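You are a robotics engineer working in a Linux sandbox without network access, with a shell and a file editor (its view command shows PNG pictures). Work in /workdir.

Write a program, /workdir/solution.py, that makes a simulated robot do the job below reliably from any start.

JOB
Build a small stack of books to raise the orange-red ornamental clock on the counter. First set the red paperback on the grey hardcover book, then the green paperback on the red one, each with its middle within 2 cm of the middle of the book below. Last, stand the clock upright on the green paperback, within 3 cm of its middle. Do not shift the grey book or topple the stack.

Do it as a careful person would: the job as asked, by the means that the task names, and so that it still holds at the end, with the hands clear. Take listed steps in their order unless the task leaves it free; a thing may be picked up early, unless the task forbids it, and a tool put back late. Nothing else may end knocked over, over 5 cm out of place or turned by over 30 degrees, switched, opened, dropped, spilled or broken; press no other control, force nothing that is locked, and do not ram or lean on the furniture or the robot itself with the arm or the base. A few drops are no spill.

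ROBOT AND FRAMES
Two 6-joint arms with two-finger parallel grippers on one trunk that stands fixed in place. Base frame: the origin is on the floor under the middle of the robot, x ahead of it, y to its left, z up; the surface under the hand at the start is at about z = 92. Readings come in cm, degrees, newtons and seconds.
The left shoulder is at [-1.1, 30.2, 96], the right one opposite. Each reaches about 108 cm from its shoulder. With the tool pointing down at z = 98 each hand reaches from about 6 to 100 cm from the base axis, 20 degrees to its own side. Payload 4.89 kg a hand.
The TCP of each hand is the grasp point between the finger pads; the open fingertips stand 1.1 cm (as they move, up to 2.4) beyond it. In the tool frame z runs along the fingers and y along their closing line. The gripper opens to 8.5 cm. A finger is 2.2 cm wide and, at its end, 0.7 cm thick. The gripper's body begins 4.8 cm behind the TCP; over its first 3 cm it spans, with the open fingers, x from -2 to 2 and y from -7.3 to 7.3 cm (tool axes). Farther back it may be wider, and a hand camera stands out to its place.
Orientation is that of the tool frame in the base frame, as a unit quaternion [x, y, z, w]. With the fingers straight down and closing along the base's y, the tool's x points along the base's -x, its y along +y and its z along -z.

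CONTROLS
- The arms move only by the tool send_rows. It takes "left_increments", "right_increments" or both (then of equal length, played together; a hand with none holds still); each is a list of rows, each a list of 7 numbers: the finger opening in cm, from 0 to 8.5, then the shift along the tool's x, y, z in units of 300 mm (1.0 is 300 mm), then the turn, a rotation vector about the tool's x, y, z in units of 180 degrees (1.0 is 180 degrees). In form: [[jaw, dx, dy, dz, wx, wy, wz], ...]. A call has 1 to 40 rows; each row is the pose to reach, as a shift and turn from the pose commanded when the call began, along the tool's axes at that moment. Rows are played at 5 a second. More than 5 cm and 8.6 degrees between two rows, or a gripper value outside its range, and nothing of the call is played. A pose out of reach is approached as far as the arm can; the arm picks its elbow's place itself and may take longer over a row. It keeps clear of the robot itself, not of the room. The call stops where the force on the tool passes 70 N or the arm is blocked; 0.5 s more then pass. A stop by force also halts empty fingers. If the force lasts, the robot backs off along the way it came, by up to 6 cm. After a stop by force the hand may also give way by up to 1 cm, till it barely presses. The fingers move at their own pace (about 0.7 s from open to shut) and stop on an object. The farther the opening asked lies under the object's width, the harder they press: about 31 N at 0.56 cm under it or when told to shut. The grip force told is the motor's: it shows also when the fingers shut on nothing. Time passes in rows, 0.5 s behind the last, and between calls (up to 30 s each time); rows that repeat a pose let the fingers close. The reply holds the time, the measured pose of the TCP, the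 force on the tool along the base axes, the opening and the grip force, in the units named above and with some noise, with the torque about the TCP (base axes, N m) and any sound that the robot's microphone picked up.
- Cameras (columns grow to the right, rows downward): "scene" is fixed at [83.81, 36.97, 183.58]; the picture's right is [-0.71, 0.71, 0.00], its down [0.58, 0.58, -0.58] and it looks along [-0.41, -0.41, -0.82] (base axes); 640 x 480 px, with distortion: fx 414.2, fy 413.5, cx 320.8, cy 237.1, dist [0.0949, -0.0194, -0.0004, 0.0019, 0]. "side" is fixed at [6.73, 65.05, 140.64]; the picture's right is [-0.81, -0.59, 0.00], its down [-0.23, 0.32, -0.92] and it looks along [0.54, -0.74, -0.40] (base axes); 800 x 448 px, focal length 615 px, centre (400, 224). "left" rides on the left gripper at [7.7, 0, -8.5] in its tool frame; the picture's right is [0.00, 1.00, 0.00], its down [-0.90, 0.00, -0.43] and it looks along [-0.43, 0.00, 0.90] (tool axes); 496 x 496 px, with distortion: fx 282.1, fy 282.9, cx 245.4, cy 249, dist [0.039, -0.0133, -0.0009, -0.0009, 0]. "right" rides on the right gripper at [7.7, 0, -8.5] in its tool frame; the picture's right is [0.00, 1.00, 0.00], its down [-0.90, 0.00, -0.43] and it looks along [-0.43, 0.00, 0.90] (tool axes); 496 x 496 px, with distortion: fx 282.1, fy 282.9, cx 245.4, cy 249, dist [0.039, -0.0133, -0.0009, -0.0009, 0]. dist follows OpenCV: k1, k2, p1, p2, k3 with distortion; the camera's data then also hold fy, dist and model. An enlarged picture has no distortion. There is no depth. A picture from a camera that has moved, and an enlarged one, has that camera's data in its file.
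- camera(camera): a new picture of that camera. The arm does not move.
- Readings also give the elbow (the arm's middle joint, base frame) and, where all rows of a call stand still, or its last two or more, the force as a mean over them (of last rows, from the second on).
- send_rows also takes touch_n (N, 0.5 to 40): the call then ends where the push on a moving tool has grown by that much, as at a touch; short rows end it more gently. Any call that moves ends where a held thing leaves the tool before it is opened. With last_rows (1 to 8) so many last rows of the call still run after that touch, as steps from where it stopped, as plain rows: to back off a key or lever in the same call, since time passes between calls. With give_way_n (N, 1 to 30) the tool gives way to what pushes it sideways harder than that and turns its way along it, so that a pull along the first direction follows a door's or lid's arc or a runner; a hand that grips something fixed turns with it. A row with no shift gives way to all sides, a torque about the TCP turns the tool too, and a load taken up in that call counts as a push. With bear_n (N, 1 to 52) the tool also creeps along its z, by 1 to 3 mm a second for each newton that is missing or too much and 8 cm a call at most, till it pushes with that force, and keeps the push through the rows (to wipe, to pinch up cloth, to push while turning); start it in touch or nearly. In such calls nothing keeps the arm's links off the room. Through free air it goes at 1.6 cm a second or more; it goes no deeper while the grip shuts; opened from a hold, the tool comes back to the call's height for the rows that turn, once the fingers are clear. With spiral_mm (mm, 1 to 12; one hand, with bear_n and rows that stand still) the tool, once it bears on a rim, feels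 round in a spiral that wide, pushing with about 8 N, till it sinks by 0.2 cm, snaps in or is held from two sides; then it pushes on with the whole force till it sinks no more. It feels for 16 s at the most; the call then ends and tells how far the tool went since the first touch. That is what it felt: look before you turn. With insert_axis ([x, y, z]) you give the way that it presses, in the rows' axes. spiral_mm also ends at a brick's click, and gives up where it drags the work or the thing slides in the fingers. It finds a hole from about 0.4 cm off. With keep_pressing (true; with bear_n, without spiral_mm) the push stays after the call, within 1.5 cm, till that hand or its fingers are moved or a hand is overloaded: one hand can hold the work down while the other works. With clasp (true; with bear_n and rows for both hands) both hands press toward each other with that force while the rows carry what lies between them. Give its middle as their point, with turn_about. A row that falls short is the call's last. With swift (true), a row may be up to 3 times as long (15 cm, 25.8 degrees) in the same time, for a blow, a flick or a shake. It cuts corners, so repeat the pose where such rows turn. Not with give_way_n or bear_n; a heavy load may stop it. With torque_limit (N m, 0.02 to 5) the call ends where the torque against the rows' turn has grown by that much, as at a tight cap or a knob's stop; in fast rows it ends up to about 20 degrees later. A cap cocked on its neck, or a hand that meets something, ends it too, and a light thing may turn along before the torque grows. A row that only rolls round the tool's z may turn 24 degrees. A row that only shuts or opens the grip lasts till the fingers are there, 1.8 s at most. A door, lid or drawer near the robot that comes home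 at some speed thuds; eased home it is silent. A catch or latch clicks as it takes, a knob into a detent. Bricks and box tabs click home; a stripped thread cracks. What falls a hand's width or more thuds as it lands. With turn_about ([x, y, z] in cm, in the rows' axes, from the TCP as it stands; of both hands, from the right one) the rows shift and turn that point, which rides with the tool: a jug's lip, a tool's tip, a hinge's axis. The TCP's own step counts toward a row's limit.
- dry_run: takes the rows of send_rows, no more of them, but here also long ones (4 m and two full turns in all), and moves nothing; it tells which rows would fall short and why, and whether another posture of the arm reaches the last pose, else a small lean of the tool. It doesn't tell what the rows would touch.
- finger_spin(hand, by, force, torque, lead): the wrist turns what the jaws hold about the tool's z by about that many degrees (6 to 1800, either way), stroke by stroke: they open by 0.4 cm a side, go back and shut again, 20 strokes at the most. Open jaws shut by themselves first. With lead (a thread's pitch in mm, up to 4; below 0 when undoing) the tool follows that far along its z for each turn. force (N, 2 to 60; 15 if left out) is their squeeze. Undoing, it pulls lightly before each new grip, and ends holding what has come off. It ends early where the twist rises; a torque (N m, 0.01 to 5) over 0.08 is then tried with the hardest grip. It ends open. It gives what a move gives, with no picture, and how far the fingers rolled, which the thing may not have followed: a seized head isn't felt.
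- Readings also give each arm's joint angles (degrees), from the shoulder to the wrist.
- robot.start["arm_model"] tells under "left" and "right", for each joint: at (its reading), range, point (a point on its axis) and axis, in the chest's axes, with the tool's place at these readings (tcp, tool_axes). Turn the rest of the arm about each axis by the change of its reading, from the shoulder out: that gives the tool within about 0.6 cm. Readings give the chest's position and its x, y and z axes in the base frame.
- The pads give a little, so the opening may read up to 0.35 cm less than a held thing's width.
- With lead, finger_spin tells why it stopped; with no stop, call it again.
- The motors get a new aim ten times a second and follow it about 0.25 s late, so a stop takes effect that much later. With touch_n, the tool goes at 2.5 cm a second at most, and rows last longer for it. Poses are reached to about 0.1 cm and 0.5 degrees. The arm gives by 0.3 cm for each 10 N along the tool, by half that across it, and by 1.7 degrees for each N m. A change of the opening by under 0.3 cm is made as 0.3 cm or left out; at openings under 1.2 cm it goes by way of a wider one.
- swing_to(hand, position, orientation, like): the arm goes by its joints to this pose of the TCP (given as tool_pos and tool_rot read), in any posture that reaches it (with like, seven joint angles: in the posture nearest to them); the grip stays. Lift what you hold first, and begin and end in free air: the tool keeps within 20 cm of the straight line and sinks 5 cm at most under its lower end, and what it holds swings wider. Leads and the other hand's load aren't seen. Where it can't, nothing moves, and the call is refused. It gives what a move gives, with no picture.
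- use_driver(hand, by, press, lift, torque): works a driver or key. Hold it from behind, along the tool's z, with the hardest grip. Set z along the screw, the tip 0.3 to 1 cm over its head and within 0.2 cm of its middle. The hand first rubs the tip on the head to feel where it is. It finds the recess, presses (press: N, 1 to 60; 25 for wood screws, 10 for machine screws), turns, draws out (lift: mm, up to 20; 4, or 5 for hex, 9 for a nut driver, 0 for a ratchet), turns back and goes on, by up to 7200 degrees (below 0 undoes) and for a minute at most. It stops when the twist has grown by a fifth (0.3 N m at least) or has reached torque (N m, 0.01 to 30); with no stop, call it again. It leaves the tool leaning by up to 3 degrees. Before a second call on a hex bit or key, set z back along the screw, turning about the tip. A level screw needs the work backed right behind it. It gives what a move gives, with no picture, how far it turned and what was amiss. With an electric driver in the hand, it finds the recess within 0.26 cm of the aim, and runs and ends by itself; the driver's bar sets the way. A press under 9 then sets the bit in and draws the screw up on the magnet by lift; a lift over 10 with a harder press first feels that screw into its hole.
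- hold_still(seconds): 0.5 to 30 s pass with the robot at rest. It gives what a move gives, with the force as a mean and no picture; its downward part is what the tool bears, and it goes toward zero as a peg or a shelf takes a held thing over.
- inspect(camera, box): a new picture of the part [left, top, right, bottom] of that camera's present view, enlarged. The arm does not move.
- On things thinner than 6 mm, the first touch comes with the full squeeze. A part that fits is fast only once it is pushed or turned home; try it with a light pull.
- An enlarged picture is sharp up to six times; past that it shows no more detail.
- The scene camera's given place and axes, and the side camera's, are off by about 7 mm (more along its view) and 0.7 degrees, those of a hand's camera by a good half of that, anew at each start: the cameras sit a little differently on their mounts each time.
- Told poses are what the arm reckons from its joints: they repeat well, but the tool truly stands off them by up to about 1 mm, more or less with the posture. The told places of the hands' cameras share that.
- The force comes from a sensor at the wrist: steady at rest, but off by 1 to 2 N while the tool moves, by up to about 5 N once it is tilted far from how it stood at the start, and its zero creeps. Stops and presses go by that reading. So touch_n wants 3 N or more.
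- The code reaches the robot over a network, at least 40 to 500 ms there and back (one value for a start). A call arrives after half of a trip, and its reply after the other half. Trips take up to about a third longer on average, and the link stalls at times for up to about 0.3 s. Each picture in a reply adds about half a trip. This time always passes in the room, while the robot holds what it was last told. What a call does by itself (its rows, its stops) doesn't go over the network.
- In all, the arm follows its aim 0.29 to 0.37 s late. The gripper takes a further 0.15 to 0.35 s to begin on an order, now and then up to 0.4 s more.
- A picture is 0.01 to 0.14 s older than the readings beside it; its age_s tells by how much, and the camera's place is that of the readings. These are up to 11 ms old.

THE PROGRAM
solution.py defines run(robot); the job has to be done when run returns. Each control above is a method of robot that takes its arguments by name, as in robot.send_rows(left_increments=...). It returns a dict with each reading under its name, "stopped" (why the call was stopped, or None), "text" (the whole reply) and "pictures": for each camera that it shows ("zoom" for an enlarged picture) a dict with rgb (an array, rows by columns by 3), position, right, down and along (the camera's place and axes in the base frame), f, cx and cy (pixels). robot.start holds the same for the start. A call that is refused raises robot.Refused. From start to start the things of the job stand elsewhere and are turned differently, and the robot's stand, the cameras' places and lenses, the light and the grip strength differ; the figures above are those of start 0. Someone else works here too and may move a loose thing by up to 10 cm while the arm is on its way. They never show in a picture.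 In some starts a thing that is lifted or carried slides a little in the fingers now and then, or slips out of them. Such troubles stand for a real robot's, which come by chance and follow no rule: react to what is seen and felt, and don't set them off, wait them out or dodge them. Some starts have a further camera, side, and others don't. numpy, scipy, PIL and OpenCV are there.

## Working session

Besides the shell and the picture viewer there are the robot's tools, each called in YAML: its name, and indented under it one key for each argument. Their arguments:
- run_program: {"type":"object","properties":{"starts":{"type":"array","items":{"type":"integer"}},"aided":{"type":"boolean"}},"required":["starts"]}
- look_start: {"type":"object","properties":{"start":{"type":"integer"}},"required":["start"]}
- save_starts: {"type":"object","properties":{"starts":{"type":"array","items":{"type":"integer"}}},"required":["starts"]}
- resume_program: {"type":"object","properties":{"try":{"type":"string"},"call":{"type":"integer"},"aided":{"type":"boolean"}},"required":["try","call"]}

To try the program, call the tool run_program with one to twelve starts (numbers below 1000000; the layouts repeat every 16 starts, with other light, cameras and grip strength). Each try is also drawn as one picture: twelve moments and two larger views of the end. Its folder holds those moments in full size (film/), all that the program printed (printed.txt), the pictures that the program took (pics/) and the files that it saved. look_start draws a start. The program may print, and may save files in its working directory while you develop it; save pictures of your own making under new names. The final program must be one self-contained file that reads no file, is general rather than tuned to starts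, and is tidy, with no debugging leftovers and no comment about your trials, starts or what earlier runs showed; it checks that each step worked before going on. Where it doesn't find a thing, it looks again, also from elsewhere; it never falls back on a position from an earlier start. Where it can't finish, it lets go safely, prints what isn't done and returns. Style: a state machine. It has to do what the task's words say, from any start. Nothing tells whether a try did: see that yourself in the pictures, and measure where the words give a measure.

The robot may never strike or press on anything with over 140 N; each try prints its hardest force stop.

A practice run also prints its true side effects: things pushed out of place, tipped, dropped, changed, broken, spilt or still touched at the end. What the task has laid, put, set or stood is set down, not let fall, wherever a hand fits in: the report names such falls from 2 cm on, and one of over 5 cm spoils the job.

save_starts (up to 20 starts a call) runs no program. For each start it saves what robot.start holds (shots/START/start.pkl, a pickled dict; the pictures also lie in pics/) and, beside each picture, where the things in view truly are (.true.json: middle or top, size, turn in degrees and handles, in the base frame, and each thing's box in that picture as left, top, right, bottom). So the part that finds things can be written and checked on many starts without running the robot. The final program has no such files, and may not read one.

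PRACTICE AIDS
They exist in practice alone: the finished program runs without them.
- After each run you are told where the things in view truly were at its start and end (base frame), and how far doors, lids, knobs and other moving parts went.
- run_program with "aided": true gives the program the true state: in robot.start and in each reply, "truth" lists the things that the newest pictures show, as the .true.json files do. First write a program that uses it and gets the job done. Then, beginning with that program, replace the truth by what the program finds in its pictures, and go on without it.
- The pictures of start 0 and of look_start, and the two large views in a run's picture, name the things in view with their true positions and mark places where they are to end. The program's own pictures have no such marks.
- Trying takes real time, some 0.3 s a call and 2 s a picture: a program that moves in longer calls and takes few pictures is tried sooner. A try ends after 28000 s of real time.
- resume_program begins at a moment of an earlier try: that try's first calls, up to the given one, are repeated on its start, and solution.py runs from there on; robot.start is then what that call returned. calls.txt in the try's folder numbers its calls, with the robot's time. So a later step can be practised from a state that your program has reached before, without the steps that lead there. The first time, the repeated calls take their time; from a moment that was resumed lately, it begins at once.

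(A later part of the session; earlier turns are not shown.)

```bash
cd /workdir/dev; ls; wc -l p*.py; cat mk.sh; cat p5_robot.py
```

```text
b2.py
base.py
bench.py
data.py
draw.py
e1.py
e2.py
e3.py
e4.py
e5.py
ed.py
errs.py
exp1.py
exp_head.py
lay.py
mc.py
mc1.py
mk.sh
mock.py
mont.py
noside.py
p1_geom.py
p2_arm.py
p3_vision.py
p4_scene.py
p5_robot.py
p6_grips.py
p7_job.py
replay.py
short.py
sol.py
soldev.py
story.py
t1.py
t10.py
t11.py
t12.py
t2.py
t6.py
t7.py
t8.py
t9.py
t_clock.py
t_g.py
t_grey.py
t_h2.py
t_held.py
t_one.py
t_start.py
t_vis.py
t_way.py
tail_dev.py
vis.py
x1.py
x2.py
x3.py
x4.py
  148 p1_geom.py
  113 p2_arm.py
  441 p3_vision.py
  225 p4_scene.py
  208 p5_robot.py
  324 p6_grips.py
  383 p7_job.py
 1842 total
#!/bin/sh
cd /workdir/dev
cat p1_geom.py p2_arm.py p3_vision.py p4_scene.py p5_robot.py p6_grips.py p7_job.py > sol.py
cat sol.py tail_dev.py > soldev.py
if [ "$1" = final ]; then cp sol.py ../solution.py; else cp soldev.py ../solution.py; fi


# --------------------------------------------------------------------------------------- robot

class Setback(Exception):
    """A step did not go as planned."""


class Body:
    """The robot: its newest readings, its moves and its pictures."""

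    def __init__(self, robot):
        self.robot, self.reading = robot, robot.start
        self.arms = {hand: Arm(hand, robot.start) for hand in HANDS}
        self.mounts = {camera: Mount(camera in HANDS) for camera in robot.start["pictures"]}
        self.jaws = dict.fromkeys(HANDS, OPEN)

    def tool(self, hand):
        rotation = Rotation.from_quat(self.reading[f"{hand}_tool_rot"]).as_matrix()
        return pose(self.reading[f"{hand}_tool_pos"], rotation)

    def joints(self, hand):
        return np.array(self.reading[f"{hand}_joint angles"])[Arm.TURNING]

    def width(self, hand):
        return self.reading[f"{hand}_grip_width"]

    def force(self, hand):
        return np.array(self.reading[f"{hand}_force"])

    def balls(self, hand):
        centres, radii = self.arms[hand].balls(self.joints(hand), self.width(hand))
        gripper = to_base(self.tool(hand), Arm.gripper(self.width(hand))[:, :3])
        return np.concatenate([gripper, centres[0, len(gripper):]]), radii

    def views(self, pictures):
        balls = [np.concatenate(part) for part in zip(*map(self.balls, HANDS))]
        return [View(picture, self.mounts[camera], balls) for camera, picture in pictures.items()]

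    def look(self):
        return self.views({camera: self.robot.camera(camera=camera)["pictures"][camera] for camera in self.mounts})

    def play(self, paths, **options):
        """Move the hands along paths of equal length; gives why they stopped early, or None."""
        for first in range(0, max(map(len, paths.values())), 40):
            rows = {}
            for hand, path in paths.items():
                steps = np.linalg.inv(self.tool(hand)) @ np.asarray(path[first:first + 40])
                rows[f"{hand}_increments"] = np.column_stack([
                    np.full(len(steps), self.jaws[hand]), steps[:, :3, 3] / 30,
                    Rotation.from_matrix(steps[:, :3, :3]).as_rotvec() / math.pi]).tolist()
            self.reading = self.robot.send_rows(**rows, **options)
            if self.reading["stopped"]:
                return self.reading["stopped"]
        return None

    def move(self, goals, step=2.0, **options):
        """Move the hands together along straight lines."""
        return self.play(lines({hand: self.tool(hand) for hand in goals}, goals, step), **options)

    def set_jaws(self, hand, opening):
        self.jaws[hand] = opening
        self.play({hand: [self.tool(hand)] * 3})

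    def shortfall(self, goals):
        return max(apart(self.tool(hand), goal)[0] for hand, goal in goals.items())


class Room:
    """Ways for the arms that keep clear of the counter, the things and each other."""

    def __init__(self, body, scene):
        self.body, self.scene = body, scene

    def joints(self, paths):
        return {hand: self.body.arms[hand].joints(path) for hand, path in paths.items()}

    def sweeps(self, paths):
        """Like joints, but None unless each arm can follow its path in one sweep."""
        joints = {hand: self.body.arms[hand].follow(path) for hand, path in paths.items()}
        return None if any(angles is None for angles in joints.values()) else joints

    def gaps(self, paths, opening, spared=(), held=None, sag=0.0, alone=False):
        """For each row of some paths of joint angles, the least gap to the things and the idle arm.

        It is -inf where a pose is out of reach or the arms would meet the counter or themselves.
        The spared things may be touched; held has the poses of the first one while it is carried,
        and it needs room to slide down by sag.
        """
        arms, things = self.body.arms, self.scene.others(*spared)
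        moving, fine = [], True
        for hand, joints in paths.items():
            centres, radii = arms[hand].balls(np.nan_to_num(joints), opening)
            heights = centres[..., 2] - radii - self.scene.ground(centres)
            fine = (fine & ~np.isnan(joints[:, 0]) & (heights[:, :Arm.UPPER].min(1) > 0.2)
                    & (ball_gaps((centres[:, :Arm.WRIST], radii[:Arm.WRIST]),
                                 (centres[:, Arm.FORE:], radii[Arm.FORE:])) > 1))
            moving.append((centres, radii))
        if len(moving) == 2:
            fine &= ball_gaps(*moving) > 1.5
        gaps = [np.full(len(fine), 10.0)]
        if held is not None:
            points = np.einsum("nij,bj->nbi", held[:, :3, :3], SHAPES[spared[0]].shell) + held[:, None, :3, 3]
            moving += [(points - drop * UP, np.zeros(points.shape[1])) for drop in {0.0, sag}]
            gaps.append(points[..., 2].min(1) - COUNTER)
        for centres, radii in moving:
            gaps += [(SHAPES[name].distance(frame, centres) - radii).min(1) for name, frame in things.items()]
            for hand in HANDS:
                if hand not in paths and not alone:
                    idle, sizes = self.body.balls(hand)
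                    gaps.append(ball_gaps((centres, radii), (idle[None], sizes)) - 1)
        return np.where(fine, np.min(gaps, 0), -math.inf)

    def strain(self, paths, opening, spared):
        """A cost for working along paths: tight gaps, awkward joints, reaching past or round the things."""
        joints = self.sweeps(paths)
        if not joints:
            return math.inf
        gap = self.gaps(joints, opening, spared, alone=True).min()
        if gap < 0.45:
            return math.inf
        farthest = max(to_base(frame, SHAPES[name].corners)[:, 0].max() for name, frame in self.scene.frames.items())
        cost = 12 * max(0.0, 2.5 - gap)
        for hand, angles in joints.items():
            arm = self.body.arms[hand]
            centres, radii = arm.balls(angles, opening)
            cost += 2 * max(0.0, (centres[..., 0] + radii).max() - farthest)
            cost += max(0.0, (-arm.side * centres[..., 1]).max() - 15)
            cost += 0.6 * max(0.0, 35 - angles[:, 2].min()) + 0.4 * max(0.0, np.abs(angles[:, 4] - 90).max() - 45)
        return cost

    def swing(self, starts, goals):
        """The largest turn of a joint between two sets of tool poses."""
        turns = [np.diff(self.body.arms[hand].joints([starts[hand], goal]), axis=0) for hand, goal in goals.items()]
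        return np.nan_to_num(np.abs(turns), nan=360).max()

    def free_way(self, hand, goal, opening):
        """The cheapest safe path of an empty hand to a pose, or None."""
        arm, here = self.body.arms[hand], self.body.tool(hand)
        ends = np.array([self.body.joints(hand), arm.joints(goal)[0]])
        if np.isnan(ends).any():
            return None
        inward = [unit(level(arm.base - end[:3, 3])) for end in (here, goal)]
        best, way = math.inf, None
        for rise, pull in ((0, 0), (5, 0), (10, 0), (8, 10), (18, 0), (16, 16), (26, 12)):
            raised = [arm.joints(moved(end, rise * UP + pull * back))[0] for end, back in zip((here, goal), inward)]
            for stops in ([raised[:1], raised[1:], raised] if rise else [[]]):
                joints = np.array([ends[0], *stops, ends[1]])
                if np.isnan(joints).any():
                    continue
                joints = np.concatenate([ends[:1]] + [np.linspace(a, b, 2 + int(np.abs(b - a).max() / 4))[1:]
                                                      for a, b in zip(joints, joints[1:])])
                gaps = self.gaps({hand: joints}, max(opening, self.body.width(hand)))
                cost = len(joints) + 3 * np.sum(np.maximum(4 - gaps[1:], 0) ** 2)
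                if gaps[1:].min() > max(-1.0, min(1.0, gaps[0] - 0.3)) and cost < best:
                    best, way = cost, line([here, *arm.poses(joints)[1:-1], goal], 4, 7.5)
        return way

    def carrying_way(self, name, grip, start, goal, alone=False):
        """The poses of a low, clear path for a held thing, or None."""
        direct = line([start, goal], 1.5, 4)
        aside = unit(np.cross(UP, goal[:3, 3] - start[:3, 3]))
        rises, best, way = np.arange(0.0, 26.0), math.inf, None
        for detour in (0, 10, -10, 20, -20):
            middle = moved(direct[len(direct) // 2], detour * aside)
            poses = np.concatenate([[start], line([start, middle, goal], 1.5, 4) if detour else direct])
            grid = np.tile(poses, (len(rises), 1, 1))
            grid[:, 2, 3] += np.repeat(rises, len(poses))
            gaps = self.gaps(self.joints(grip.at(grid)), grip.width, [name], grid, grip.SAG, alone)
            gaps = gaps.reshape(len(rises), -1)
            if not np.all(np.any(gaps > CARRY_GAP, 0)):
                continue
            index = np.arange(len(poses))
            needed = rises[np.argmax(gaps > CARRY_GAP, 0)]
            rise = np.max(needed - 1.5 * np.maximum(np.abs(index[:, None] - index) - 1, 0), 1)
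            poses[:, 2, 3] += rise
            path = np.concatenate([[start], poses, [goal]])
            cost = len(path) + 2 * rise.max()
            if cost < best and self.sweeps(grip.at(path)):
                best, way = cost, path
            if best < len(direct) + 20:
                break
        return way

    def sliding_way(self, name, goal):
        """The poses of a book that slides straight to goal, or None if it would push something."""
        poses = np.concatenate([[self.scene.frames[name]], line([self.scene.frames[name], goal], 0.5, 2)])
        points = np.einsum("nij,bj->nbi", poses[:, :3, :3], SHAPES[name].shell) + poses[:, None, :3, 3]
        gaps = np.array([SHAPES[other].distance(frame, points).min(1)
                         for other, frame in self.scene.others(name).items()])
        return poses if np.all(gaps > np.minimum(gaps[:, :1] - 0.2, 1.0)) else None

    def lookout(self, hand, target, offset, course):
        """The handiest tool pose whose camera looks at a target from about that offset, or None.

        It keeps clear of the other arm along its course.
        """
        poses = np.array([camera_pose(target + turn(UP, swing) @ offset, target, roll)
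                          for swing in (0, 20, -20) for roll in range(90, 271, 30)])
        joints = self.body.arms[hand].joints(poses)
        costs = (np.abs(joints - self.body.joints(hand)).max(1) + np.abs(joints[:, 4] - 90)
                 + np.repeat([0, 60, 60], len(poses) // 3))
        costs[self.gaps({hand: joints}, OPEN, alone=True) < 4] = math.inf
        for other, angles in self.joints(course).items():
            centres, radii = self.body.arms[other].balls(np.nan_to_num(angles), OPEN)
            swept = centres.reshape(1, -1, 3), np.tile(radii, len(centres))
            costs[ball_gaps(self.body.arms[hand].balls(np.nan_to_num(joints), OPEN), swept) < 5] = math.inf
        return poses[costs.argmin()] if np.isfinite(costs).any() else None
```

```bash
cd /workdir/dev; cat p7_job.py
```

```text
# ----------------------------------------------------------------------------------------- job

STEPS = (("red", "grey", 2.0), ("green", "red", 2.0), ("clock", "green", 3.0))
TITLES = {"red": "the red paperback", "green": "the green paperback",
          "grey": "the grey hardcover", "clock": "the clock"}
MOST_TRIES = 6


class State(enum.Enum):
    LOOK = enum.auto()
    FIND = enum.auto()
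    CHOOSE = enum.auto()
    EXAMINE = enum.auto()
    APPROACH = enum.auto()
    SLIDE = enum.auto()
    GRASP = enum.auto()
    CARRY = enum.auto()
    SET_DOWN = enum.auto()
    RELEASE = enum.auto()
    RECOVER = enum.auto()
    SURVEY = enum.auto()
    FINISH = enum.auto()


class Job:
    """The state machine: each state is the method of its name, which returns the next state."""

    def __init__(self, robot):
        self.body, self.scene = Body(robot), Scene()
        self.room = Room(self.body, self.scene)
        self.first_seen = {}
        self.tries = dict.fromkeys(SHAPES, 0)
        self.setbacks = self.looks = 0
        self.lookouts = self._lookouts()
        self.step = self.name = self.below = self.grip = self.way_up = self.slide_goal = None
        self.course, self.holding = {}, False

    def run(self):
        self._see(self.body.views(self.body.reading["pictures"]))
        state = State.SURVEY
        while state:
            try:
                state = getattr(self, state.name.lower())()
            except (Setback, self.body.robot.Refused) as trouble:
                print(f"{state.name}: {trouble}")
                self.setbacks += 1
                state = State.RECOVER if self.setbacks < 12 else State.FINISH

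    # States

    def look(self):
        views = self.body.look()
        self._see(views)
        self.scene.look_lower(views)
        return State.CHOOSE

    def find(self):
        """Take a hand's camera to the next place from which a missing thing may show."""
        for hand, target, offset in self.lookouts:
            if self._watch(hand, target, offset):
                return State.LOOK
        print("not found: " + ", ".join(TITLES[name] for name in self.scene.missing()))
        return State.FINISH

    def choose(self):
        """Plan the first step that is not done, after clearing away what lies on its things."""
        if self.scene.missing():
            return State.FIND
        self.lookouts = self._lookouts()
        step = self._open_step()
        if not step:
            return State.FINISH
        name, below = step
        loads = [load for load in self.scene.loads(below) + self.scene.loads(name) if load != name]
        if loads:
            name, below = max(loads, key=lambda load: self.scene.frames[load][2, 3]), None
        if self.tries[name] >= MOST_TRIES:
            return State.FINISH
        self.step, self.name, self.below = step, name, below
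        if self.scene.awry(name) and self.looks < 2:
            return State.EXAMINE
        if not (self._plan_carry() or self._plan_slide()):
            self.tries[name] += 2
            raise Setback(f"no grip on {TITLES[name]} is in reach and clear")
        return State.APPROACH

    def examine(self):
        """Look at a thing that lies awry from close by, each time from another side."""
        target = self.scene.frames[self.name][:3, 3]
        hand = "left" if target[1] > 0 else "right"
        self.looks += 1
        toward = turn(UP, 35 * (-1) ** self.looks) @ unit(level(self.body.arms[hand].base - target))
        any(self._watch(hand, target, far * toward + 36 * UP) for far in (16, 24, 32))
        return State.LOOK

    def approach(self):
        """Hover over the thing and see that all is still as it was planned for."""
        planned = self.scene.frames[self.name]
        for hand in HANDS:
            if hand not in self.grip.tools:
                self._watch_stack(hand, self.course)
        self._travel(self.grip.hover(planned), self.grip.opening)
        self._see(self.body.look())
        self.looks += 1
        if not self.scene.missing() and near(planned, self.scene.frames[self.name]) and self._open_step() == self.step:
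            return State.SLIDE if isinstance(self.grip, Press) else State.GRASP
        if self.looks > 6:
            raise Setback(f"{TITLES[self.name]} shows in a new place each time")
        return State.CHOOSE

    def slide(self):
        """Slide a book over the counter to where the hands can take it."""
        self._reach_in()
        start = self.scene.frames[self.name]
        self.scene.put(self.name, self.slide_goal)
        if not self.grip.slide(self.body, line([start, self.slide_goal], 0.5, 2)):
            raise Setback(f"sliding {TITLES[self.name]} was stopped")
        return State.SURVEY

    def grasp(self):
        self._reach_in()
        frame = self.scene.frames[self.name]
        self.holding = True
        self.grip.close(self.body, frame)
        if not self.grip.holds(self.body):
            raise Setback(f"the grip missed {TITLES[self.name]}")
        self.scene.put(self.name, self.grip.thing(self.body))
        return State.CARRY

    def carry(self):
        """Take the thing a stretch nearer to its goal, then see how it sits in the grip."""
        path = self.room.carrying_way(self.name, self.grip, self.scene.frames[self.name], self._placing().above())
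        if path is None:
            raise Setback(f"there is no clear way for {TITLES[self.name]}")
        self._take_along(path if len(path) < 24 else path[:len(path) // 2 + 2])
        self._see_held()
        if self.below and self._open_step() not in (self.step, None):
            self.below = None
            if not self._plan_placing([(0.0, self.grip)]):
                raise Setback(f"{TITLES[self.name]} cannot be taken back")
        return State.SET_DOWN if near(self.scene.frames[self.name], self._placing().above()) else State.CARRY

    def set_down(self):
        """Lower the thing until it touches, and see that it is in its place before letting go."""
        placing, height = self._placing(), self.grip.SAG + 1.2
        self._take_along([self.scene.frames[self.name], moved(placing.above(), -0.5 * UP),
                          moved(placing.landing, height * UP)])
        if not self._lower(height + 1.6):
            raise Setback(f"{TITLES[self.name]} did not touch down where it should")
        self._see_held()
        placed = near(self.scene.frames[self.name], self._placing().landing)
        return State.RELEASE if placed or not self.grip.holds(self.body) else State.CARRY

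    def release(self):
        placing = self._placing()
        self.holding, self.looks = False, 0
        rest = self.scene.frames[self.name] @ np.linalg.inv(placing.landing) @ placing.goal
        self.scene.put(self.name, squared(self.name, rest, self._support()[1]))
        if placing.release(self.body):
            raise Setback(f"a hand was stopped while it let go of {TITLES[self.name]}")
        return State.SURVEY

    def recover(self):
        """Let go of what is still held, and see how things stand before the arms move away."""
        self.looks = 0
        self._let_go()
        self._see(self.body.look())
        return State.SURVEY

    def survey(self):
        """Draw the hands back to where their cameras see the stack from both sides."""
        self._lift_hands()
        for hand in HANDS + HANDS[:1]:
            self._watch_stack(hand)
        return State.LOOK

    def finish(self):
        """Leave the hands empty and clear, and tell what is not done."""
        try:
            self._let_go()
        except self.body.robot.Refused as refusal:
            print(f"the hands could not withdraw: {refusal}")
        for name, below, allowed in STEPS:
            offset = self.scene.offset(name, below)
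            if offset <= allowed:
                print(f"done: {TITLES[name]} is on {TITLES[below]}, {offset:.1f} cm from its middle")
            else:
                print(f"not done: {TITLES[name]} is not on the middle of {TITLES[below]}")

    # Looking

    def _see(self, views):
        held = self.name if self.holding else None
        if held:
            self.scene.check_held(held, self.grip.thing(self.body), self.grip, views)
            self.grip.note(self.body, self.scene.frames[held])
        self.scene.update(views, held)
        for name, frame in self.scene.frames.items():
            self.first_seen.setdefault(name, frame)

    def _see_held(self):
        self._see(self.body.look())
        self.looks += 1
        if self.looks > 12 or (self.below and self.below not in self.scene.frames):
            raise Setback(f"the place for {TITLES[self.name]} does not show steadily")

    def _lookouts(self):
        for name, hand in itertools.product(self.scene.missing(), HANDS):
            if name in self.scene.last:
                yield hand, self.scene.last[name][:3, 3], np.array([-12, 20 * self.body.arms[hand].side, 35])
        for ahead, aside in ((55, 10), (55, 45), (55, 85), (75, 15), (45, 110)):
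            for hand, side in (("right", -1), ("left", 1)):
                yield hand, np.array([ahead, side * aside, COUNTER]), np.array([-20, side * (30 - aside) / 3, 42])

    def _watch(self, hand, target, offset, course=None):
        """Point a hand's camera at a target; tells whether it got there."""
        goal = self.room.lookout(hand, target, offset, course or {})
        if goal is not None and near(self.body.tool(hand), goal):
            return True
        way = None if goal is None else self.room.free_way(hand, goal, OPEN)
        if way is None:
            return False
        self.body.jaws[hand] = OPEN
        if self.body.play({hand: way}):
            raise Setback(f"the {hand} hand was stopped on its way")
        return True

    def _watch_stack(self, hand, course=None):
        if "grey" in self.scene.frames:
            target = self.scene.frames["grey"][:3, 3] + 6 * UP
            side = self.body.arms[hand].side
            any(self._watch(hand, target, np.array([-4, side * aside, high]), course)
                for aside, high in ((30, 24), (28, 34), (44, 32), (60, 36)))

    # Planning

    def _open_step(self):
        """The first step that is not done; the thing that was handled last has to be well within its bounds."""
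        for name, below, allowed in STEPS:
            fresh = name == self.name and self.tries[name] < MOST_TRIES - 2
            if self.scene.offset(name, below) > allowed * (0.65 if fresh else 0.85):
                return name, below
        return None

    def _support(self):
        """The pose and the height of what the thing is to be set on: a book, or the counter where it first was."""
        if not self.below:
            return pose(self.first_seen[self.name][:3, 3], np.eye(3)), COUNTER
        under = self.scene.frames[self.below]
        return under, SHAPES[self.below].top(under)

    def _placing(self, grip=None, way_up=None):
        goal = goal_pose(self.name, *self._support(), *(way_up or self.way_up))
        return placing(self.name, grip or self.grip, goal)

    def _usable(self, grips, frame):
        """The grips that the hands can get into with the thing at frame, with their costs, cheapest first."""
        usable = []
        for grip in grips:
            stations = grip.stations(frame) + [grip.at(grip.taken(frame))]
            hover, paths = stations[0], [lines(a, b, 2.5) for a, b in zip(stations, stations[1:])]
            path = {hand: np.concatenate([[hover[hand]]] + [part[hand] for part in paths]) for hand in hover}
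            cost = grip.cost + self.room.strain(path, grip.opening, [self.name])
            if cost < math.inf:
                swing = self.room.swing({hand: self.body.tool(hand) for hand in hover}, hover)
                usable.append((cost + 0.03 * swing, grip))
        return sorted(usable, key=lambda option: option[0])

    def _plan_carry(self):
        frame = self.scene.frames[self.name]
        grips = [grip for kind in (pinches, clasps, scoops) for grip in kind(self.name, frame)]
        return self._plan_placing(self._usable(grips, frame)[:16])

    def _plan_placing(self, grips):
        """Choose the grip and the way up at the goal that suit the arms best; tells whether there are any."""
        name, frame = self.name, self.scene.frames[self.name]
        spins, flips = ((0, 24, -24, 47, -47), (1,)) if name == "clock" else ((0, 30, -30, 90), (1, -1))
        length = self._support()[0][:3, 0]
        options = []
        for (cost, grip), way_up in itertools.product(grips, itertools.product((length, -length), spins, flips)):
            placing, start = self._placing(grip, way_up), grip.taken(frame)
            options.append((cost + (name != "clock") * 120 * abs(sin(way_up[1]))
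                            + 0.15 * apart(start, placing.landing)[1]
                            + 0.1 * self.room.swing(grip.at(start), grip.at(placing.landing))
                            + self.room.strain(placing.tool_paths(), placing.opening, [name, self.below]),
                            grip, way_up))
        for cost, grip, way_up in sorted(options, key=lambda option: option[0])[:15]:
            placing = self._placing(grip, way_up)
            way = self.room.carrying_way(name, grip, grip.taken(frame), placing.above(), alone=True)
            if cost < math.inf and way is not None:
                self.grip, self.way_up = grip, way_up
                self.course = {hand: np.concatenate([[grip.hover(frame)[hand]], grip.at(way)[hand], tools])[::2]
                               for hand, tools in placing.tool_paths().items()}
                return True
        return False

    def _plan_slide(self):
        """Choose a slide toward the place where a book first was, after which it can be clasped."""
        name, frame = self.name, self.scene.frames[self.name]
        if name == "clock" or not lies_flat(frame) or SHAPES[name].bottom(frame) > COUNTER + 1:
            return False
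        home = level(self.first_seen[name][:3, 3] - frame[:3, 3])
        shifts = [home] + [turn(UP, heading) @ AHEAD * far for far in (5, 9, 13) for heading in range(0, 360, 30)]
        length = self.scene.frames["grey"][:3, 0]
        askew = math.degrees(math.atan(np.cross(frame[:3, 0], length)[2] / (frame[:3, 0] @ length or 1e-9)))
        for shift in sorted(shifts, key=lambda shift: np.linalg.norm(shift - home))[:20]:
            for spin in (askew, 0):
                goal = moved(turned(frame, turn(UP, spin), frame[:3, 3]), shift)
                poses = self.room.sliding_way(name, goal)
                if poses is None or apart(frame, goal)[0] < 2 or not self._usable(clasps(name, goal), goal):
                    continue
                for _, grip in self._usable(presses(name, frame), frame):
                    if self.room.strain(grip.at(poses), OPEN, [name]) < math.inf:
                        self.grip, self.slide_goal, self.course = grip, goal, grip.at(poses[::4])
                        return True
        return False

    # Moving

    def _travel(self, goals, opening):
        """Bring empty hands to their goals one after the other, in an order that is clear."""
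        goals = dict(goals)
        while goals:
            ways = ((hand, self.room.free_way(hand, goal, opening)) for hand, goal in goals.items())
            hand, way = next(((hand, way) for hand, way in ways if way is not None), (None, None))
            if hand is None:
                raise Setback("there is no clear way for the hands")
            self.body.jaws[hand] = opening
            if self.body.play({hand: way}) or self.body.shortfall({hand: goals.pop(hand)}) > 1.5:
                raise Setback(f"the {hand} hand did not get to its place")

    def _reach_in(self):
        """Go from hovering down to the thing, feeling for anything in the way."""
        frame = self.scene.frames[self.name]
        self.tries[self.name] += 1
        self.looks = 0
        hover, *stations = self.grip.stations(frame)
        self.body.move(hover)
        for station in stations:
            self.body.move(station, 0.5, touch_n=5)
            if self.body.shortfall(station) > 0.8:
                raise Setback(f"the fingers met something on their way to {TITLES[self.name]}")

    def _take_along(self, waypoints):
        path = line(waypoints, self.grip.STEP, self.grip.SWING)
        for first in range(0, len(path), self.grip.ROWS):
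            stopped = self.grip.play(self.body, path[first:first + self.grip.ROWS])
            self.scene.put(self.name, self.grip.thing(self.body))
            if not self.grip.holds(self.body):
                raise Setback(f"{TITLES[self.name]} left the grip")
            if stopped:
                raise Setback(f"carrying {TITLES[self.name]} was stopped: {stopped}")

    def _lower(self, depth):
        """Lower the held thing by up to depth; tells whether it touched down."""
        frame = self.grip.thing(self.body)
        stopped = self.grip.play(self.body, line([frame, moved(frame, -depth * UP)], 0.2), touch_n=4)
        self.scene.put(self.name, self.grip.thing(self.body))
        return bool(stopped)

    def _let_go(self):
        """Set down what is still held on whatever is under it, and draw the hands up."""
        if self.holding and self.grip.holds(self.body):
            self._lower(SHAPES[self.name].bottom(self.grip.thing(self.body)) - COUNTER + 1.5)
        if self.holding:
            self.holding = False
            self.grip.open(self.body)
        self._lift_hands()

    def _lift_hands(self):
        """Draw hands that are close to something up and back, as far as their reach allows."""
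        for hand in HANDS:
            tool, arm = self.body.tool(hand), self.body.arms[hand]
            if self.room.gaps({hand: self.body.joints(hand)[None]}, OPEN, alone=True)[0] < 4:
                ways = (unit(UP - tool[:3, 2]), -tool[:3, 2], unit(UP + unit(level(arm.base - tool[:3, 3]))))
                goals = [moved(tool, far * way) for far in (7, 4) for way in ways]
                self.body.move({hand: next((goal for goal in goals if arm.follow(goal) is not None), goals[0])}, 1.0)


def run(robot):
    Job(robot).run()
```

```bash
cd /workdir/dev; cat p6_grips.py; cat mc.py mc1.py
```

```text
# --------------------------------------------------------------------------------------- grips

class Grip:
    """How a thing is held; tools has the pose of each holding hand in the thing's frame."""

    def __init__(self, tools, across, width, opening, cost):
        self.tools, self.across, self.width, self.opening, self.cost = tools, across, width, opening, cost

    def at(self, frames):
        return {hand: frames @ tool for hand, tool in self.tools.items()}

    def stations(self, frame):
        """The hands' poses from hovering to being ready to close."""
        return [self.hover(frame), self.ready(frame)]

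    def taken(self, frame):
        """Where a thing that is at frame will be once the grip has closed."""
        return frame

    def thing(self, body):
        """Where the held thing is, going by the hands."""
        frames = np.array([body.tool(hand) @ np.linalg.inv(tool) for hand, tool in self.tools.items()])
        return pose(frames[:, :3, 3].mean(0), Rotation.from_matrix(frames[:, :3, :3]).mean().as_matrix())

    def note(self, body, frame):
        """Take it that the held thing is at frame now."""
        self.tools = {hand: np.linalg.inv(frame) @ body.tool(hand) for hand in self.tools}


class Pinch(Grip):
    """One hand has the thing between its fingers."""

    STEP, SWING, ROWS, SAG = 1.5, 4.0, 40, 2.5

    def ready(self, frame):
        return self.at(frame)

    def hover(self, frame):
        return {hand: moved(tool, -9 * tool[:3, 2]) for hand, tool in self.at(frame).items()}

    def close(self, body, frame):
        for hand in self.tools:
            body.set_jaws(hand, 0.0)
            centring = to_frame(frame, body.tool(hand)[:3, 3]) @ self.across
            self.note(body, moved(frame, centring * frame[:3, :3] @ self.across))

    def holds(self, body):
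        return all(-2 < body.width(hand) - self.width < 1 for hand in self.tools)

    def play(self, body, frames, **options):
        return body.play(self.at(frames), **options)

    def open(self, body):
        for hand in self.tools:
            body.set_jaws(hand, self.opening)

    def retreat(self, body):
        return self.hover(self.thing(body))


class Scoop(Pinch):
    """A pinch on a leaning book: one finger hooks under an edge and tips the book up between the two."""

    SLOPE, DEPTH, STANDOFF = 52.0, 2.2, 2.1

    def __init__(self, hand, tool, half, outward, upward, lift, cost):
        """outward and upward are in the book's frame; lift is the way out of its place."""
        super().__init__({hand: tool}, UP, 2 * half[2], OPEN, cost)
        self.hand, self.outward, self.upward, self.lift = hand, outward, upward, lift
        tipping = turn(np.cross(outward, upward), self.SLOPE)
        hook = (OPEN * cos(self.SLOPE) - self.width) / sin(self.SLOPE)
        square = moved(tool, (self.DEPTH + fingertip(OPEN) - hook) * outward + (OPEN - self.width) / 2 * upward)
        self.hooked = turned(square, tipping, half * (outward - upward))
        self.tipped = turned(np.eye(4), tipping, -half * outward)
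        self.rise = np.abs(outward) @ half

    def _hook(self, frame, outward, upward):
        """The hand's pose, off that in which one finger is under the edge and the other on the cover."""
        return {self.hand: frame @ moved(self.hooked, outward * self.outward + upward * self.upward)}

    def ready(self, frame):
        return self._hook(frame, self.STANDOFF, 1.5)

    def hover(self, frame):
        return self.stations(frame)[0]

    def stations(self, frame):
        before = self._hook(frame, self.STANDOFF, 5.0)
        return [{self.hand: moved(before[self.hand], self.lift)}, before, self.ready(frame)]

    def taken(self, frame):
        return moved(frame @ self.tipped, self.lift)

    def close(self, body, frame):
        """Feel for the cover, wedge the edge, tip the book up, take it deeper where it stands and lift it out."""
        normal = frame[:3, :3] @ self.upward
        if not body.move(self._hook(frame, self.STANDOFF, -2.2), 0.2, touch_n=4):
            raise Setback("the finger did not find the cover of the leaning book")
        error = body.tool(self.hand)[:3, 3] - self._hook(frame, 0, -0.1)[self.hand][:3, 3]
        frame = moved(frame, (error @ normal) * normal)
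        self._pass(body, [self._hook(frame, *shift) for shift in ((self.STANDOFF, 0.25), (0.1, 0.15), (-0.6, 0.5))])
        body.set_jaws(self.hand, 0.0)
        body.move({self.hand: moved(body.tool(self.hand), self.rise * normal)}, 0.4)
        if not self.holds(body):
            raise Setback("the leaning book did not come up between the fingers")
        for depth, touch, opening in ((3.5, 5, self.width + 0.8), (2.2, 8, 0.0)):
            body.move({self.hand: body.tool(self.hand) @ pose(depth * UP, np.eye(3))}, 0.25, touch_n=touch)
            body.set_jaws(self.hand, opening)
        if self.holds(body):
            self._pass(body, [{self.hand: moved(body.tool(self.hand), 4 * UP)}, self.at(self.taken(frame))], 1.2)

    def _pass(self, body, stations, step=0.4):
        path = line([body.tool(self.hand)] + [station[self.hand] for station in stations], step)
        stopped = body.play({self.hand: path})
        if stopped:
            raise Setback(f"tipping a book up was stopped: {stopped}")


class Clasp(Grip):
    """Both hands press their fingertips on opposite edges; across points to the left hand."""

    STEP, SWING, ROWS, SAG = 0.5, 1.2, 16, 0.0
    SQUEEZE, GIVE = 26.0, 0.019

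    def __init__(self, tools, across, cost):
        super().__init__(tools, across, OPEN, OPEN, cost)
        self.zero = dict.fromkeys(HANDS, np.zeros(3))

    def _spread(self, tools, frames, distance):
        result = {hand: np.array(poses) for hand, poses in tools.items()}
        for hand, sign in zip(HANDS, (1, -1)):
            result[hand][..., :3, 3] += sign * distance * frames[..., :3, :3] @ self.across
        return result

    def _squeeze(self, body):
        across = self.thing(body)[:3, :3] @ self.across
        left, right = (body.force(hand) - self.zero[hand] for hand in HANDS)
        return (left - right) @ across / 2

    def ready(self, frame):
        return self._spread(self.at(frame), frame, 1.2)

    def hover(self, frame):
        return {hand: moved(tool, 7 * UP) for hand, tool in self.ready(frame).items()}

    def close(self, body, frame):
        body.play({hand: [body.tool(hand)] * 3 for hand in HANDS})
        self.zero = {hand: body.force(hand) for hand in HANDS}
        body.move(self._spread({hand: body.tool(hand) for hand in HANDS}, frame, -1.4), 0.25)
        for _ in range(3):
            if self._squeeze(body) > self.SQUEEZE - 4:
                break
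            self.note(body, frame)
            self.play(body, np.array([frame] * 3))
        self.note(body, frame)

    def holds(self, body):
        return self._squeeze(body) > 8

    def play(self, body, frames, **options):
        slack = self.GIVE * (self.SQUEEZE - self._squeeze(body))
        return body.play(self._spread(self.at(frames), frames, -slack), **options)

    def open(self, body):
        body.move(self._spread({hand: body.tool(hand) for hand in HANDS}, self.thing(body), 1.6), 0.25)

    def retreat(self, body):
        return {hand: moved(body.tool(hand), 7 * UP) for hand in HANDS}


class Press(Grip):
    """One hand's fingertips bear on the cover of a lying book, to slide it."""

    FORCE = 18.0

    def ready(self, frame):
        return {hand: moved(tool, 0.7 * UP) for hand, tool in self.at(frame).items()}

    def hover(self, frame):
        return {hand: moved(tool, 7 * UP) for hand, tool in self.at(frame).items()}

    def slide(self, body, frames):
        """Feel down to the cover and take the book through frames; tells whether that went through."""
        body.move({hand: moved(tool, -1.2 * UP) for hand, tool in self.at(frames[0]).items()}, 0.25, touch_n=4)
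        self.note(body, frames[0])
        return not body.play(self.at(np.concatenate([frames[[0] * 4], frames])), bear_n=self.FORCE)


def presses(name, frame):
    upward = UP * np.sign(frame[2, 2])
    for hand, along, lean in itertools.product(HANDS, (AHEAD, -AHEAD, LEFT, -LEFT), (0, 20, -20, 35, -35)):
        rotation = axes(turn(along, lean) @ -upward, along)
        tool = pose(upward * (SHAPES[name].half[2] + 1.1 * (cos(lean) + abs(sin(lean)))), rotation)
        yield Press({hand: tool}, UP, OPEN, OPEN, 0.5 * abs(lean) + 10 * abs(along[1]))


def pinches(name, frame):
    """Grips by the thickness on the edge that is uppermost."""
    half = SHAPES[name].half
    depth, shifts, dislike = (4.2, (0,), 0.4) if name == "clock" else (3.6, (0, 2.5, -2.5), 1.0)
    for outward in (AHEAD, -AHEAD, LEFT, -LEFT):
        if frame[2, :3] @ outward < 0.6:
            continue
        for hand, lean, flip, shift, play in itertools.product(HANDS, (0, 12, -12, 24, -24, 36, -36, 48, -48),
                                                               (1, -1), shifts, (3.0, 1.8)):
            place = outward * (np.abs(outward) @ half - depth + 2 * abs(sin(lean))) + shift * np.cross(UP, outward)
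            tool = pose(place, axes(turn(UP, lean) @ -outward, flip * UP))
            cost = dislike * abs(lean) + 5 * abs(shift) + 7 * (3 - play)
            yield Pinch({hand: tool}, UP, 2 * half[2], 2 * half[2] + play, cost)


def scoops(name, frame):
    """Grips on the edges of a leaning book.

    Off the counter there may be clutter: the hand then comes from the robot's side and lifts the book high.
    """
    half, upward = SHAPES[name].half, UP * np.sign(frame[2, 2])
    if name == "clock" or not 0.7 < abs(frame[2, 2]) < cos(12):
        return
    bottom = SHAPES[name].bottom(frame)
    rise, dislike = (18, 0.8) if bottom < COUNTER - 2 else (4, 0.0)
    for hand, outward, lean, flip, shift, retreat in itertools.product(
            HANDS, (AHEAD, -AHEAD, LEFT, -LEFT), (0, 10, -10, 20, -20), (1, -1), range(-4, 5), (0.1, 0.35, 0.6)):
        place = outward * (np.abs(outward) @ half - Scoop.DEPTH) + shift * np.cross(UP, outward)
        tool = pose(place, axes(turn(UP, lean) @ -outward, flip * UP))
        back = frame[:3, :3] @ (upward * sin(Scoop.SLOPE) - tool[:3, 2] * cos(Scoop.SLOPE))
        room = to_base(frame, place - half[2] * upward)[2] - bottom
        cost = (10 + 0.4 * abs(lean) + 4 * abs(shift) + 20 * retreat + 25 * max(0.0, 3.8 - room)
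                + dislike * angle(frame[:3, :3] @ outward, -level(frame[:3, 3])))
        yield Scoop(hand, tool, half, outward, upward, rise * (UP + retreat * unit(level(back))), cost)


def clasps(name, frame):
    """Two-handed grips on opposite edges of a book that lies or leans."""
    half, upward = SHAPES[name].half, UP * np.sign(frame[2, 2])
    if name == "clock" or abs(frame[2, 2]) < 0.6:
        return
    for across, tilts in itertools.product((AHEAD, -AHEAD, LEFT, -LEFT), itertools.product((30, 20, 10, 40), repeat=2)):
        tools = {}
        for hand, outward, tilt in zip(HANDS, (across, -across), tilts):
            z = -upward * cos(tilt) - outward * sin(tilt)
            rotation = axes(z, np.cross(outward, z))
            corner = outward * (np.abs(across) @ half) + upward * (max(0.45 + 2.2 * sin(tilt), 1.3) - half[2])
            tools[hand] = pose(corner - rotation @ [1.1, 0, 1.1], rotation)
        yield Clasp(tools, across, 0.4 * sum(abs(tilt - 26) for tilt in tilts) + 15 * (1 - frame[1, :3] @ across))


class Placing:
    """Setting a held thing down squarely at goal; landing is its pose as it touches down."""

    def __init__(self, name, grip, goal):
        self.name, self.grip, self.goal = name, grip, goal
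        self.landing, self.opening = goal, grip.opening

    def above(self):
        return moved(self.landing, (CARRY_GAP + self.grip.SAG + 0.5) * UP)

    def tool_paths(self):
        return lines(self.grip.at(self.goal), self.grip.hover(self.goal))

    def release(self, body):
        """Let go and draw back; gives why that stopped early, or None."""
        self.grip.open(body)
        return body.move(self.grip.retreat(body), 1.5)


class Laying(Placing):
    """Laying down a pinched book: its far edge lands first, then the near one rides the lower finger down."""

    SLOPE, OPENING, CREEP = 35.0, 6.0, 0.8

    def __init__(self, name, grip, goal):
        super().__init__(name, grip, goal)
        (self.hand, tool), half = next(iter(grip.tools.items())), SHAPES[name].half
        index = np.abs(tool[:2, 2]).argmax()
        self.length = 2 * half[index]
        self.ahead = goal[:3, index] * np.sign(tool[index, 2])
        self.hinge = goal[:3, 3] + self.ahead * (half[index] - self.CREEP) - half[2] * UP
        self.axis = np.cross(UP, self.ahead)
        self.landing = turned(moved(goal, -self.CREEP * self.ahead), turn(self.axis, self.SLOPE), self.hinge)
        self.opening = self.OPENING

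    def _lowering(self, start):
        """Tool poses that take the near edge down, the finger drawing out from under it in time."""
        def slope(degrees):
            return self.ahead * cos(degrees) - UP * sin(degrees)

        rise = turn(self.axis, -90) @ slope(self.SLOPE)
        under = start[:3, 3] + fingertip(self.OPENING) * start[:3, 2] - self.OPENING / 2 * rise
        inside = (under - self.hinge) @ slope(self.SLOPE) + self.length
        poses = [start]
        for height in np.linspace(self.length * sin(self.SLOPE - 8), 0.85, 12):
            edge = self.hinge - self.length * slope(math.degrees(math.asin(height / self.length)))
            tilt = self.SLOPE + min(len(poses), 5)
            tip = edge + min(inside, height - 0.55) * slope(tilt) + ((under - self.hinge) @ self.axis) * self.axis
            poses.append(turned(moved(start, tip - under), turn(self.axis, tilt - self.SLOPE), tip))
        clear = moved(poses[-1], -2 * slope(self.SLOPE + 5))
        return poses + [clear], moved(clear, 7 * UP - 2 * self.ahead)

    def tool_paths(self):
        poses, away = self._lowering(self.grip.at(self.landing)[self.hand])
        return {self.hand: np.array(poses + [away])}

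    def release(self, body):
        start = body.tool(self.hand)
        body.set_jaws(self.hand, self.OPENING)
        poses, away = self._lowering(start)
        return (body.play({self.hand: line(poses, 0.4)}, touch_n=12)
                or body.move({self.hand: away}, 1.5))


def placing(name, grip, goal):
    return (Laying if isinstance(grip, Pinch) and lies_flat(goal) else Placing)(name, grip, goal)


def goal_pose(name, under, top, heading, spin, flip):
    """A thing's pose on a top, over the middle of under, spun against the end of it that points along heading."""
    length = turn(UP, spin) @ unit(level(under[:3, 0])) * math.copysign(1, under[:3, 0] @ heading)
    half = SHAPES[name].half
    if name == "clock":
        return pose(level(under[:3, 3]) + (top + half[0]) * UP, axes(np.cross(UP, length), length))
    return pose(level(under[:3, 3]) + (top + half[2]) * UP, axes(flip * UP, flip * np.cross(UP, length)))
import os; os.environ['OMP_NUM_THREADS']='1'; os.environ['OPENBLAS_NUM_THREADS']='1'
from mock import *
import io,contextlib,traceback,multiprocessing as mp,re,collections
def one(i):
    rng=np.random.default_rng(i); s=int(rng.choice([x for x in range(16) if x!=6])); kind=['green','red','clock','grey','flat','flat'][i%6]; info={}
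    def edit(F):
        for _ in range(200):
            n='red' if kind=='flat' else kind; G=F[n]
            if kind=='flat':
                p=G[:3,3]+rng.random()*(F['grey'][:3,3]-G[:3,3])+rng.normal(0,6,3); G=pose([p[0],p[1],93.7],turn(UP,rng.random()*360)@turn(AHEAD,180*rng.integers(2)))
            else: G=moved(turned(G,turn(UP,rng.normal(0,15)),G[:3,3]),turn(UP,rng.random()*360)@AHEAD*rng.uniform(3,10))
            if min(SHAPES[o].distance(H,to_base(G,SHAPES[n].shell)).min() for o,H in F.items() if o!=n)>0.3 and G[0,3]>F['grey'][0,3]-14: F[n]=G; info['at']=G[:3,3].round(0); info['grey']=F['grey'][:2,3].round(0); return
    out=io.StringIO()
    try:
        with contextlib.redirect_stdout(out): go(s,edit)
    except Exception: return i,s,kind,'EXC '+traceback.format_exc()[-400:],0
    t=out.getvalue(); ok='not done' not in t
    return i,s,kind,'' if ok else f"{info} "+'; '.join(dict.fromkeys(l[:70] for l in t.split('\n') if re.match(r'[A-Z_]+: ',l))),t.count('no carry plan')
if __name__=='__main__':
    C=collections.Counter()
    with mp.Pool(2) as P:
        for i,s,kind,msg,slides in P.imap_unordered(one,range(int(sys.argv[1]),int(sys.argv[2]))):
            C[kind,'fail' if msg else 'slide' if slides else 'ok']+=1
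            if msg: print(i,s,kind,msg,flush=True)
    print(sorted(C.items()))
import mc,sys,io,contextlib
from mock import *
import mock
class Tee(io.StringIO):
    def write(s,t): sys.__stdout__.write(t); return super().write(t)
mc.io=type('x',(),{'StringIO':Tee})
fw=Room.free_way
def f(s,hand,goal,opening):
    w=fw(s,hand,goal,opening)
    if w is None:
        j=s.body.arms[hand].joints(goal); other=[h for h in HANDS if h!=hand][0]
        print('   no way',hand,'from',s.body.tool(hand)[:3,3].round(0),'to',goal[:3,3].round(0),'gap at goal',s.gaps({hand:j},opening).round(1),'alone',s.gaps({hand:j},opening,alone=True).round(1),'other at',s.body.tool(other)[:3,3].round(0),'j',s.body.joints(hand).round(0),j.round(0))
    return w
Room.free_way=f
ps=Job._plan_slide
def g(s):
    r=ps(s); print('  slide',r,s.scene.frames[s.name][:3,3].round(0),r and s.slide_goal[:3,3].round(0)); return r
Job._plan_slide=g
mc.one(int(sys.argv[1]))
```

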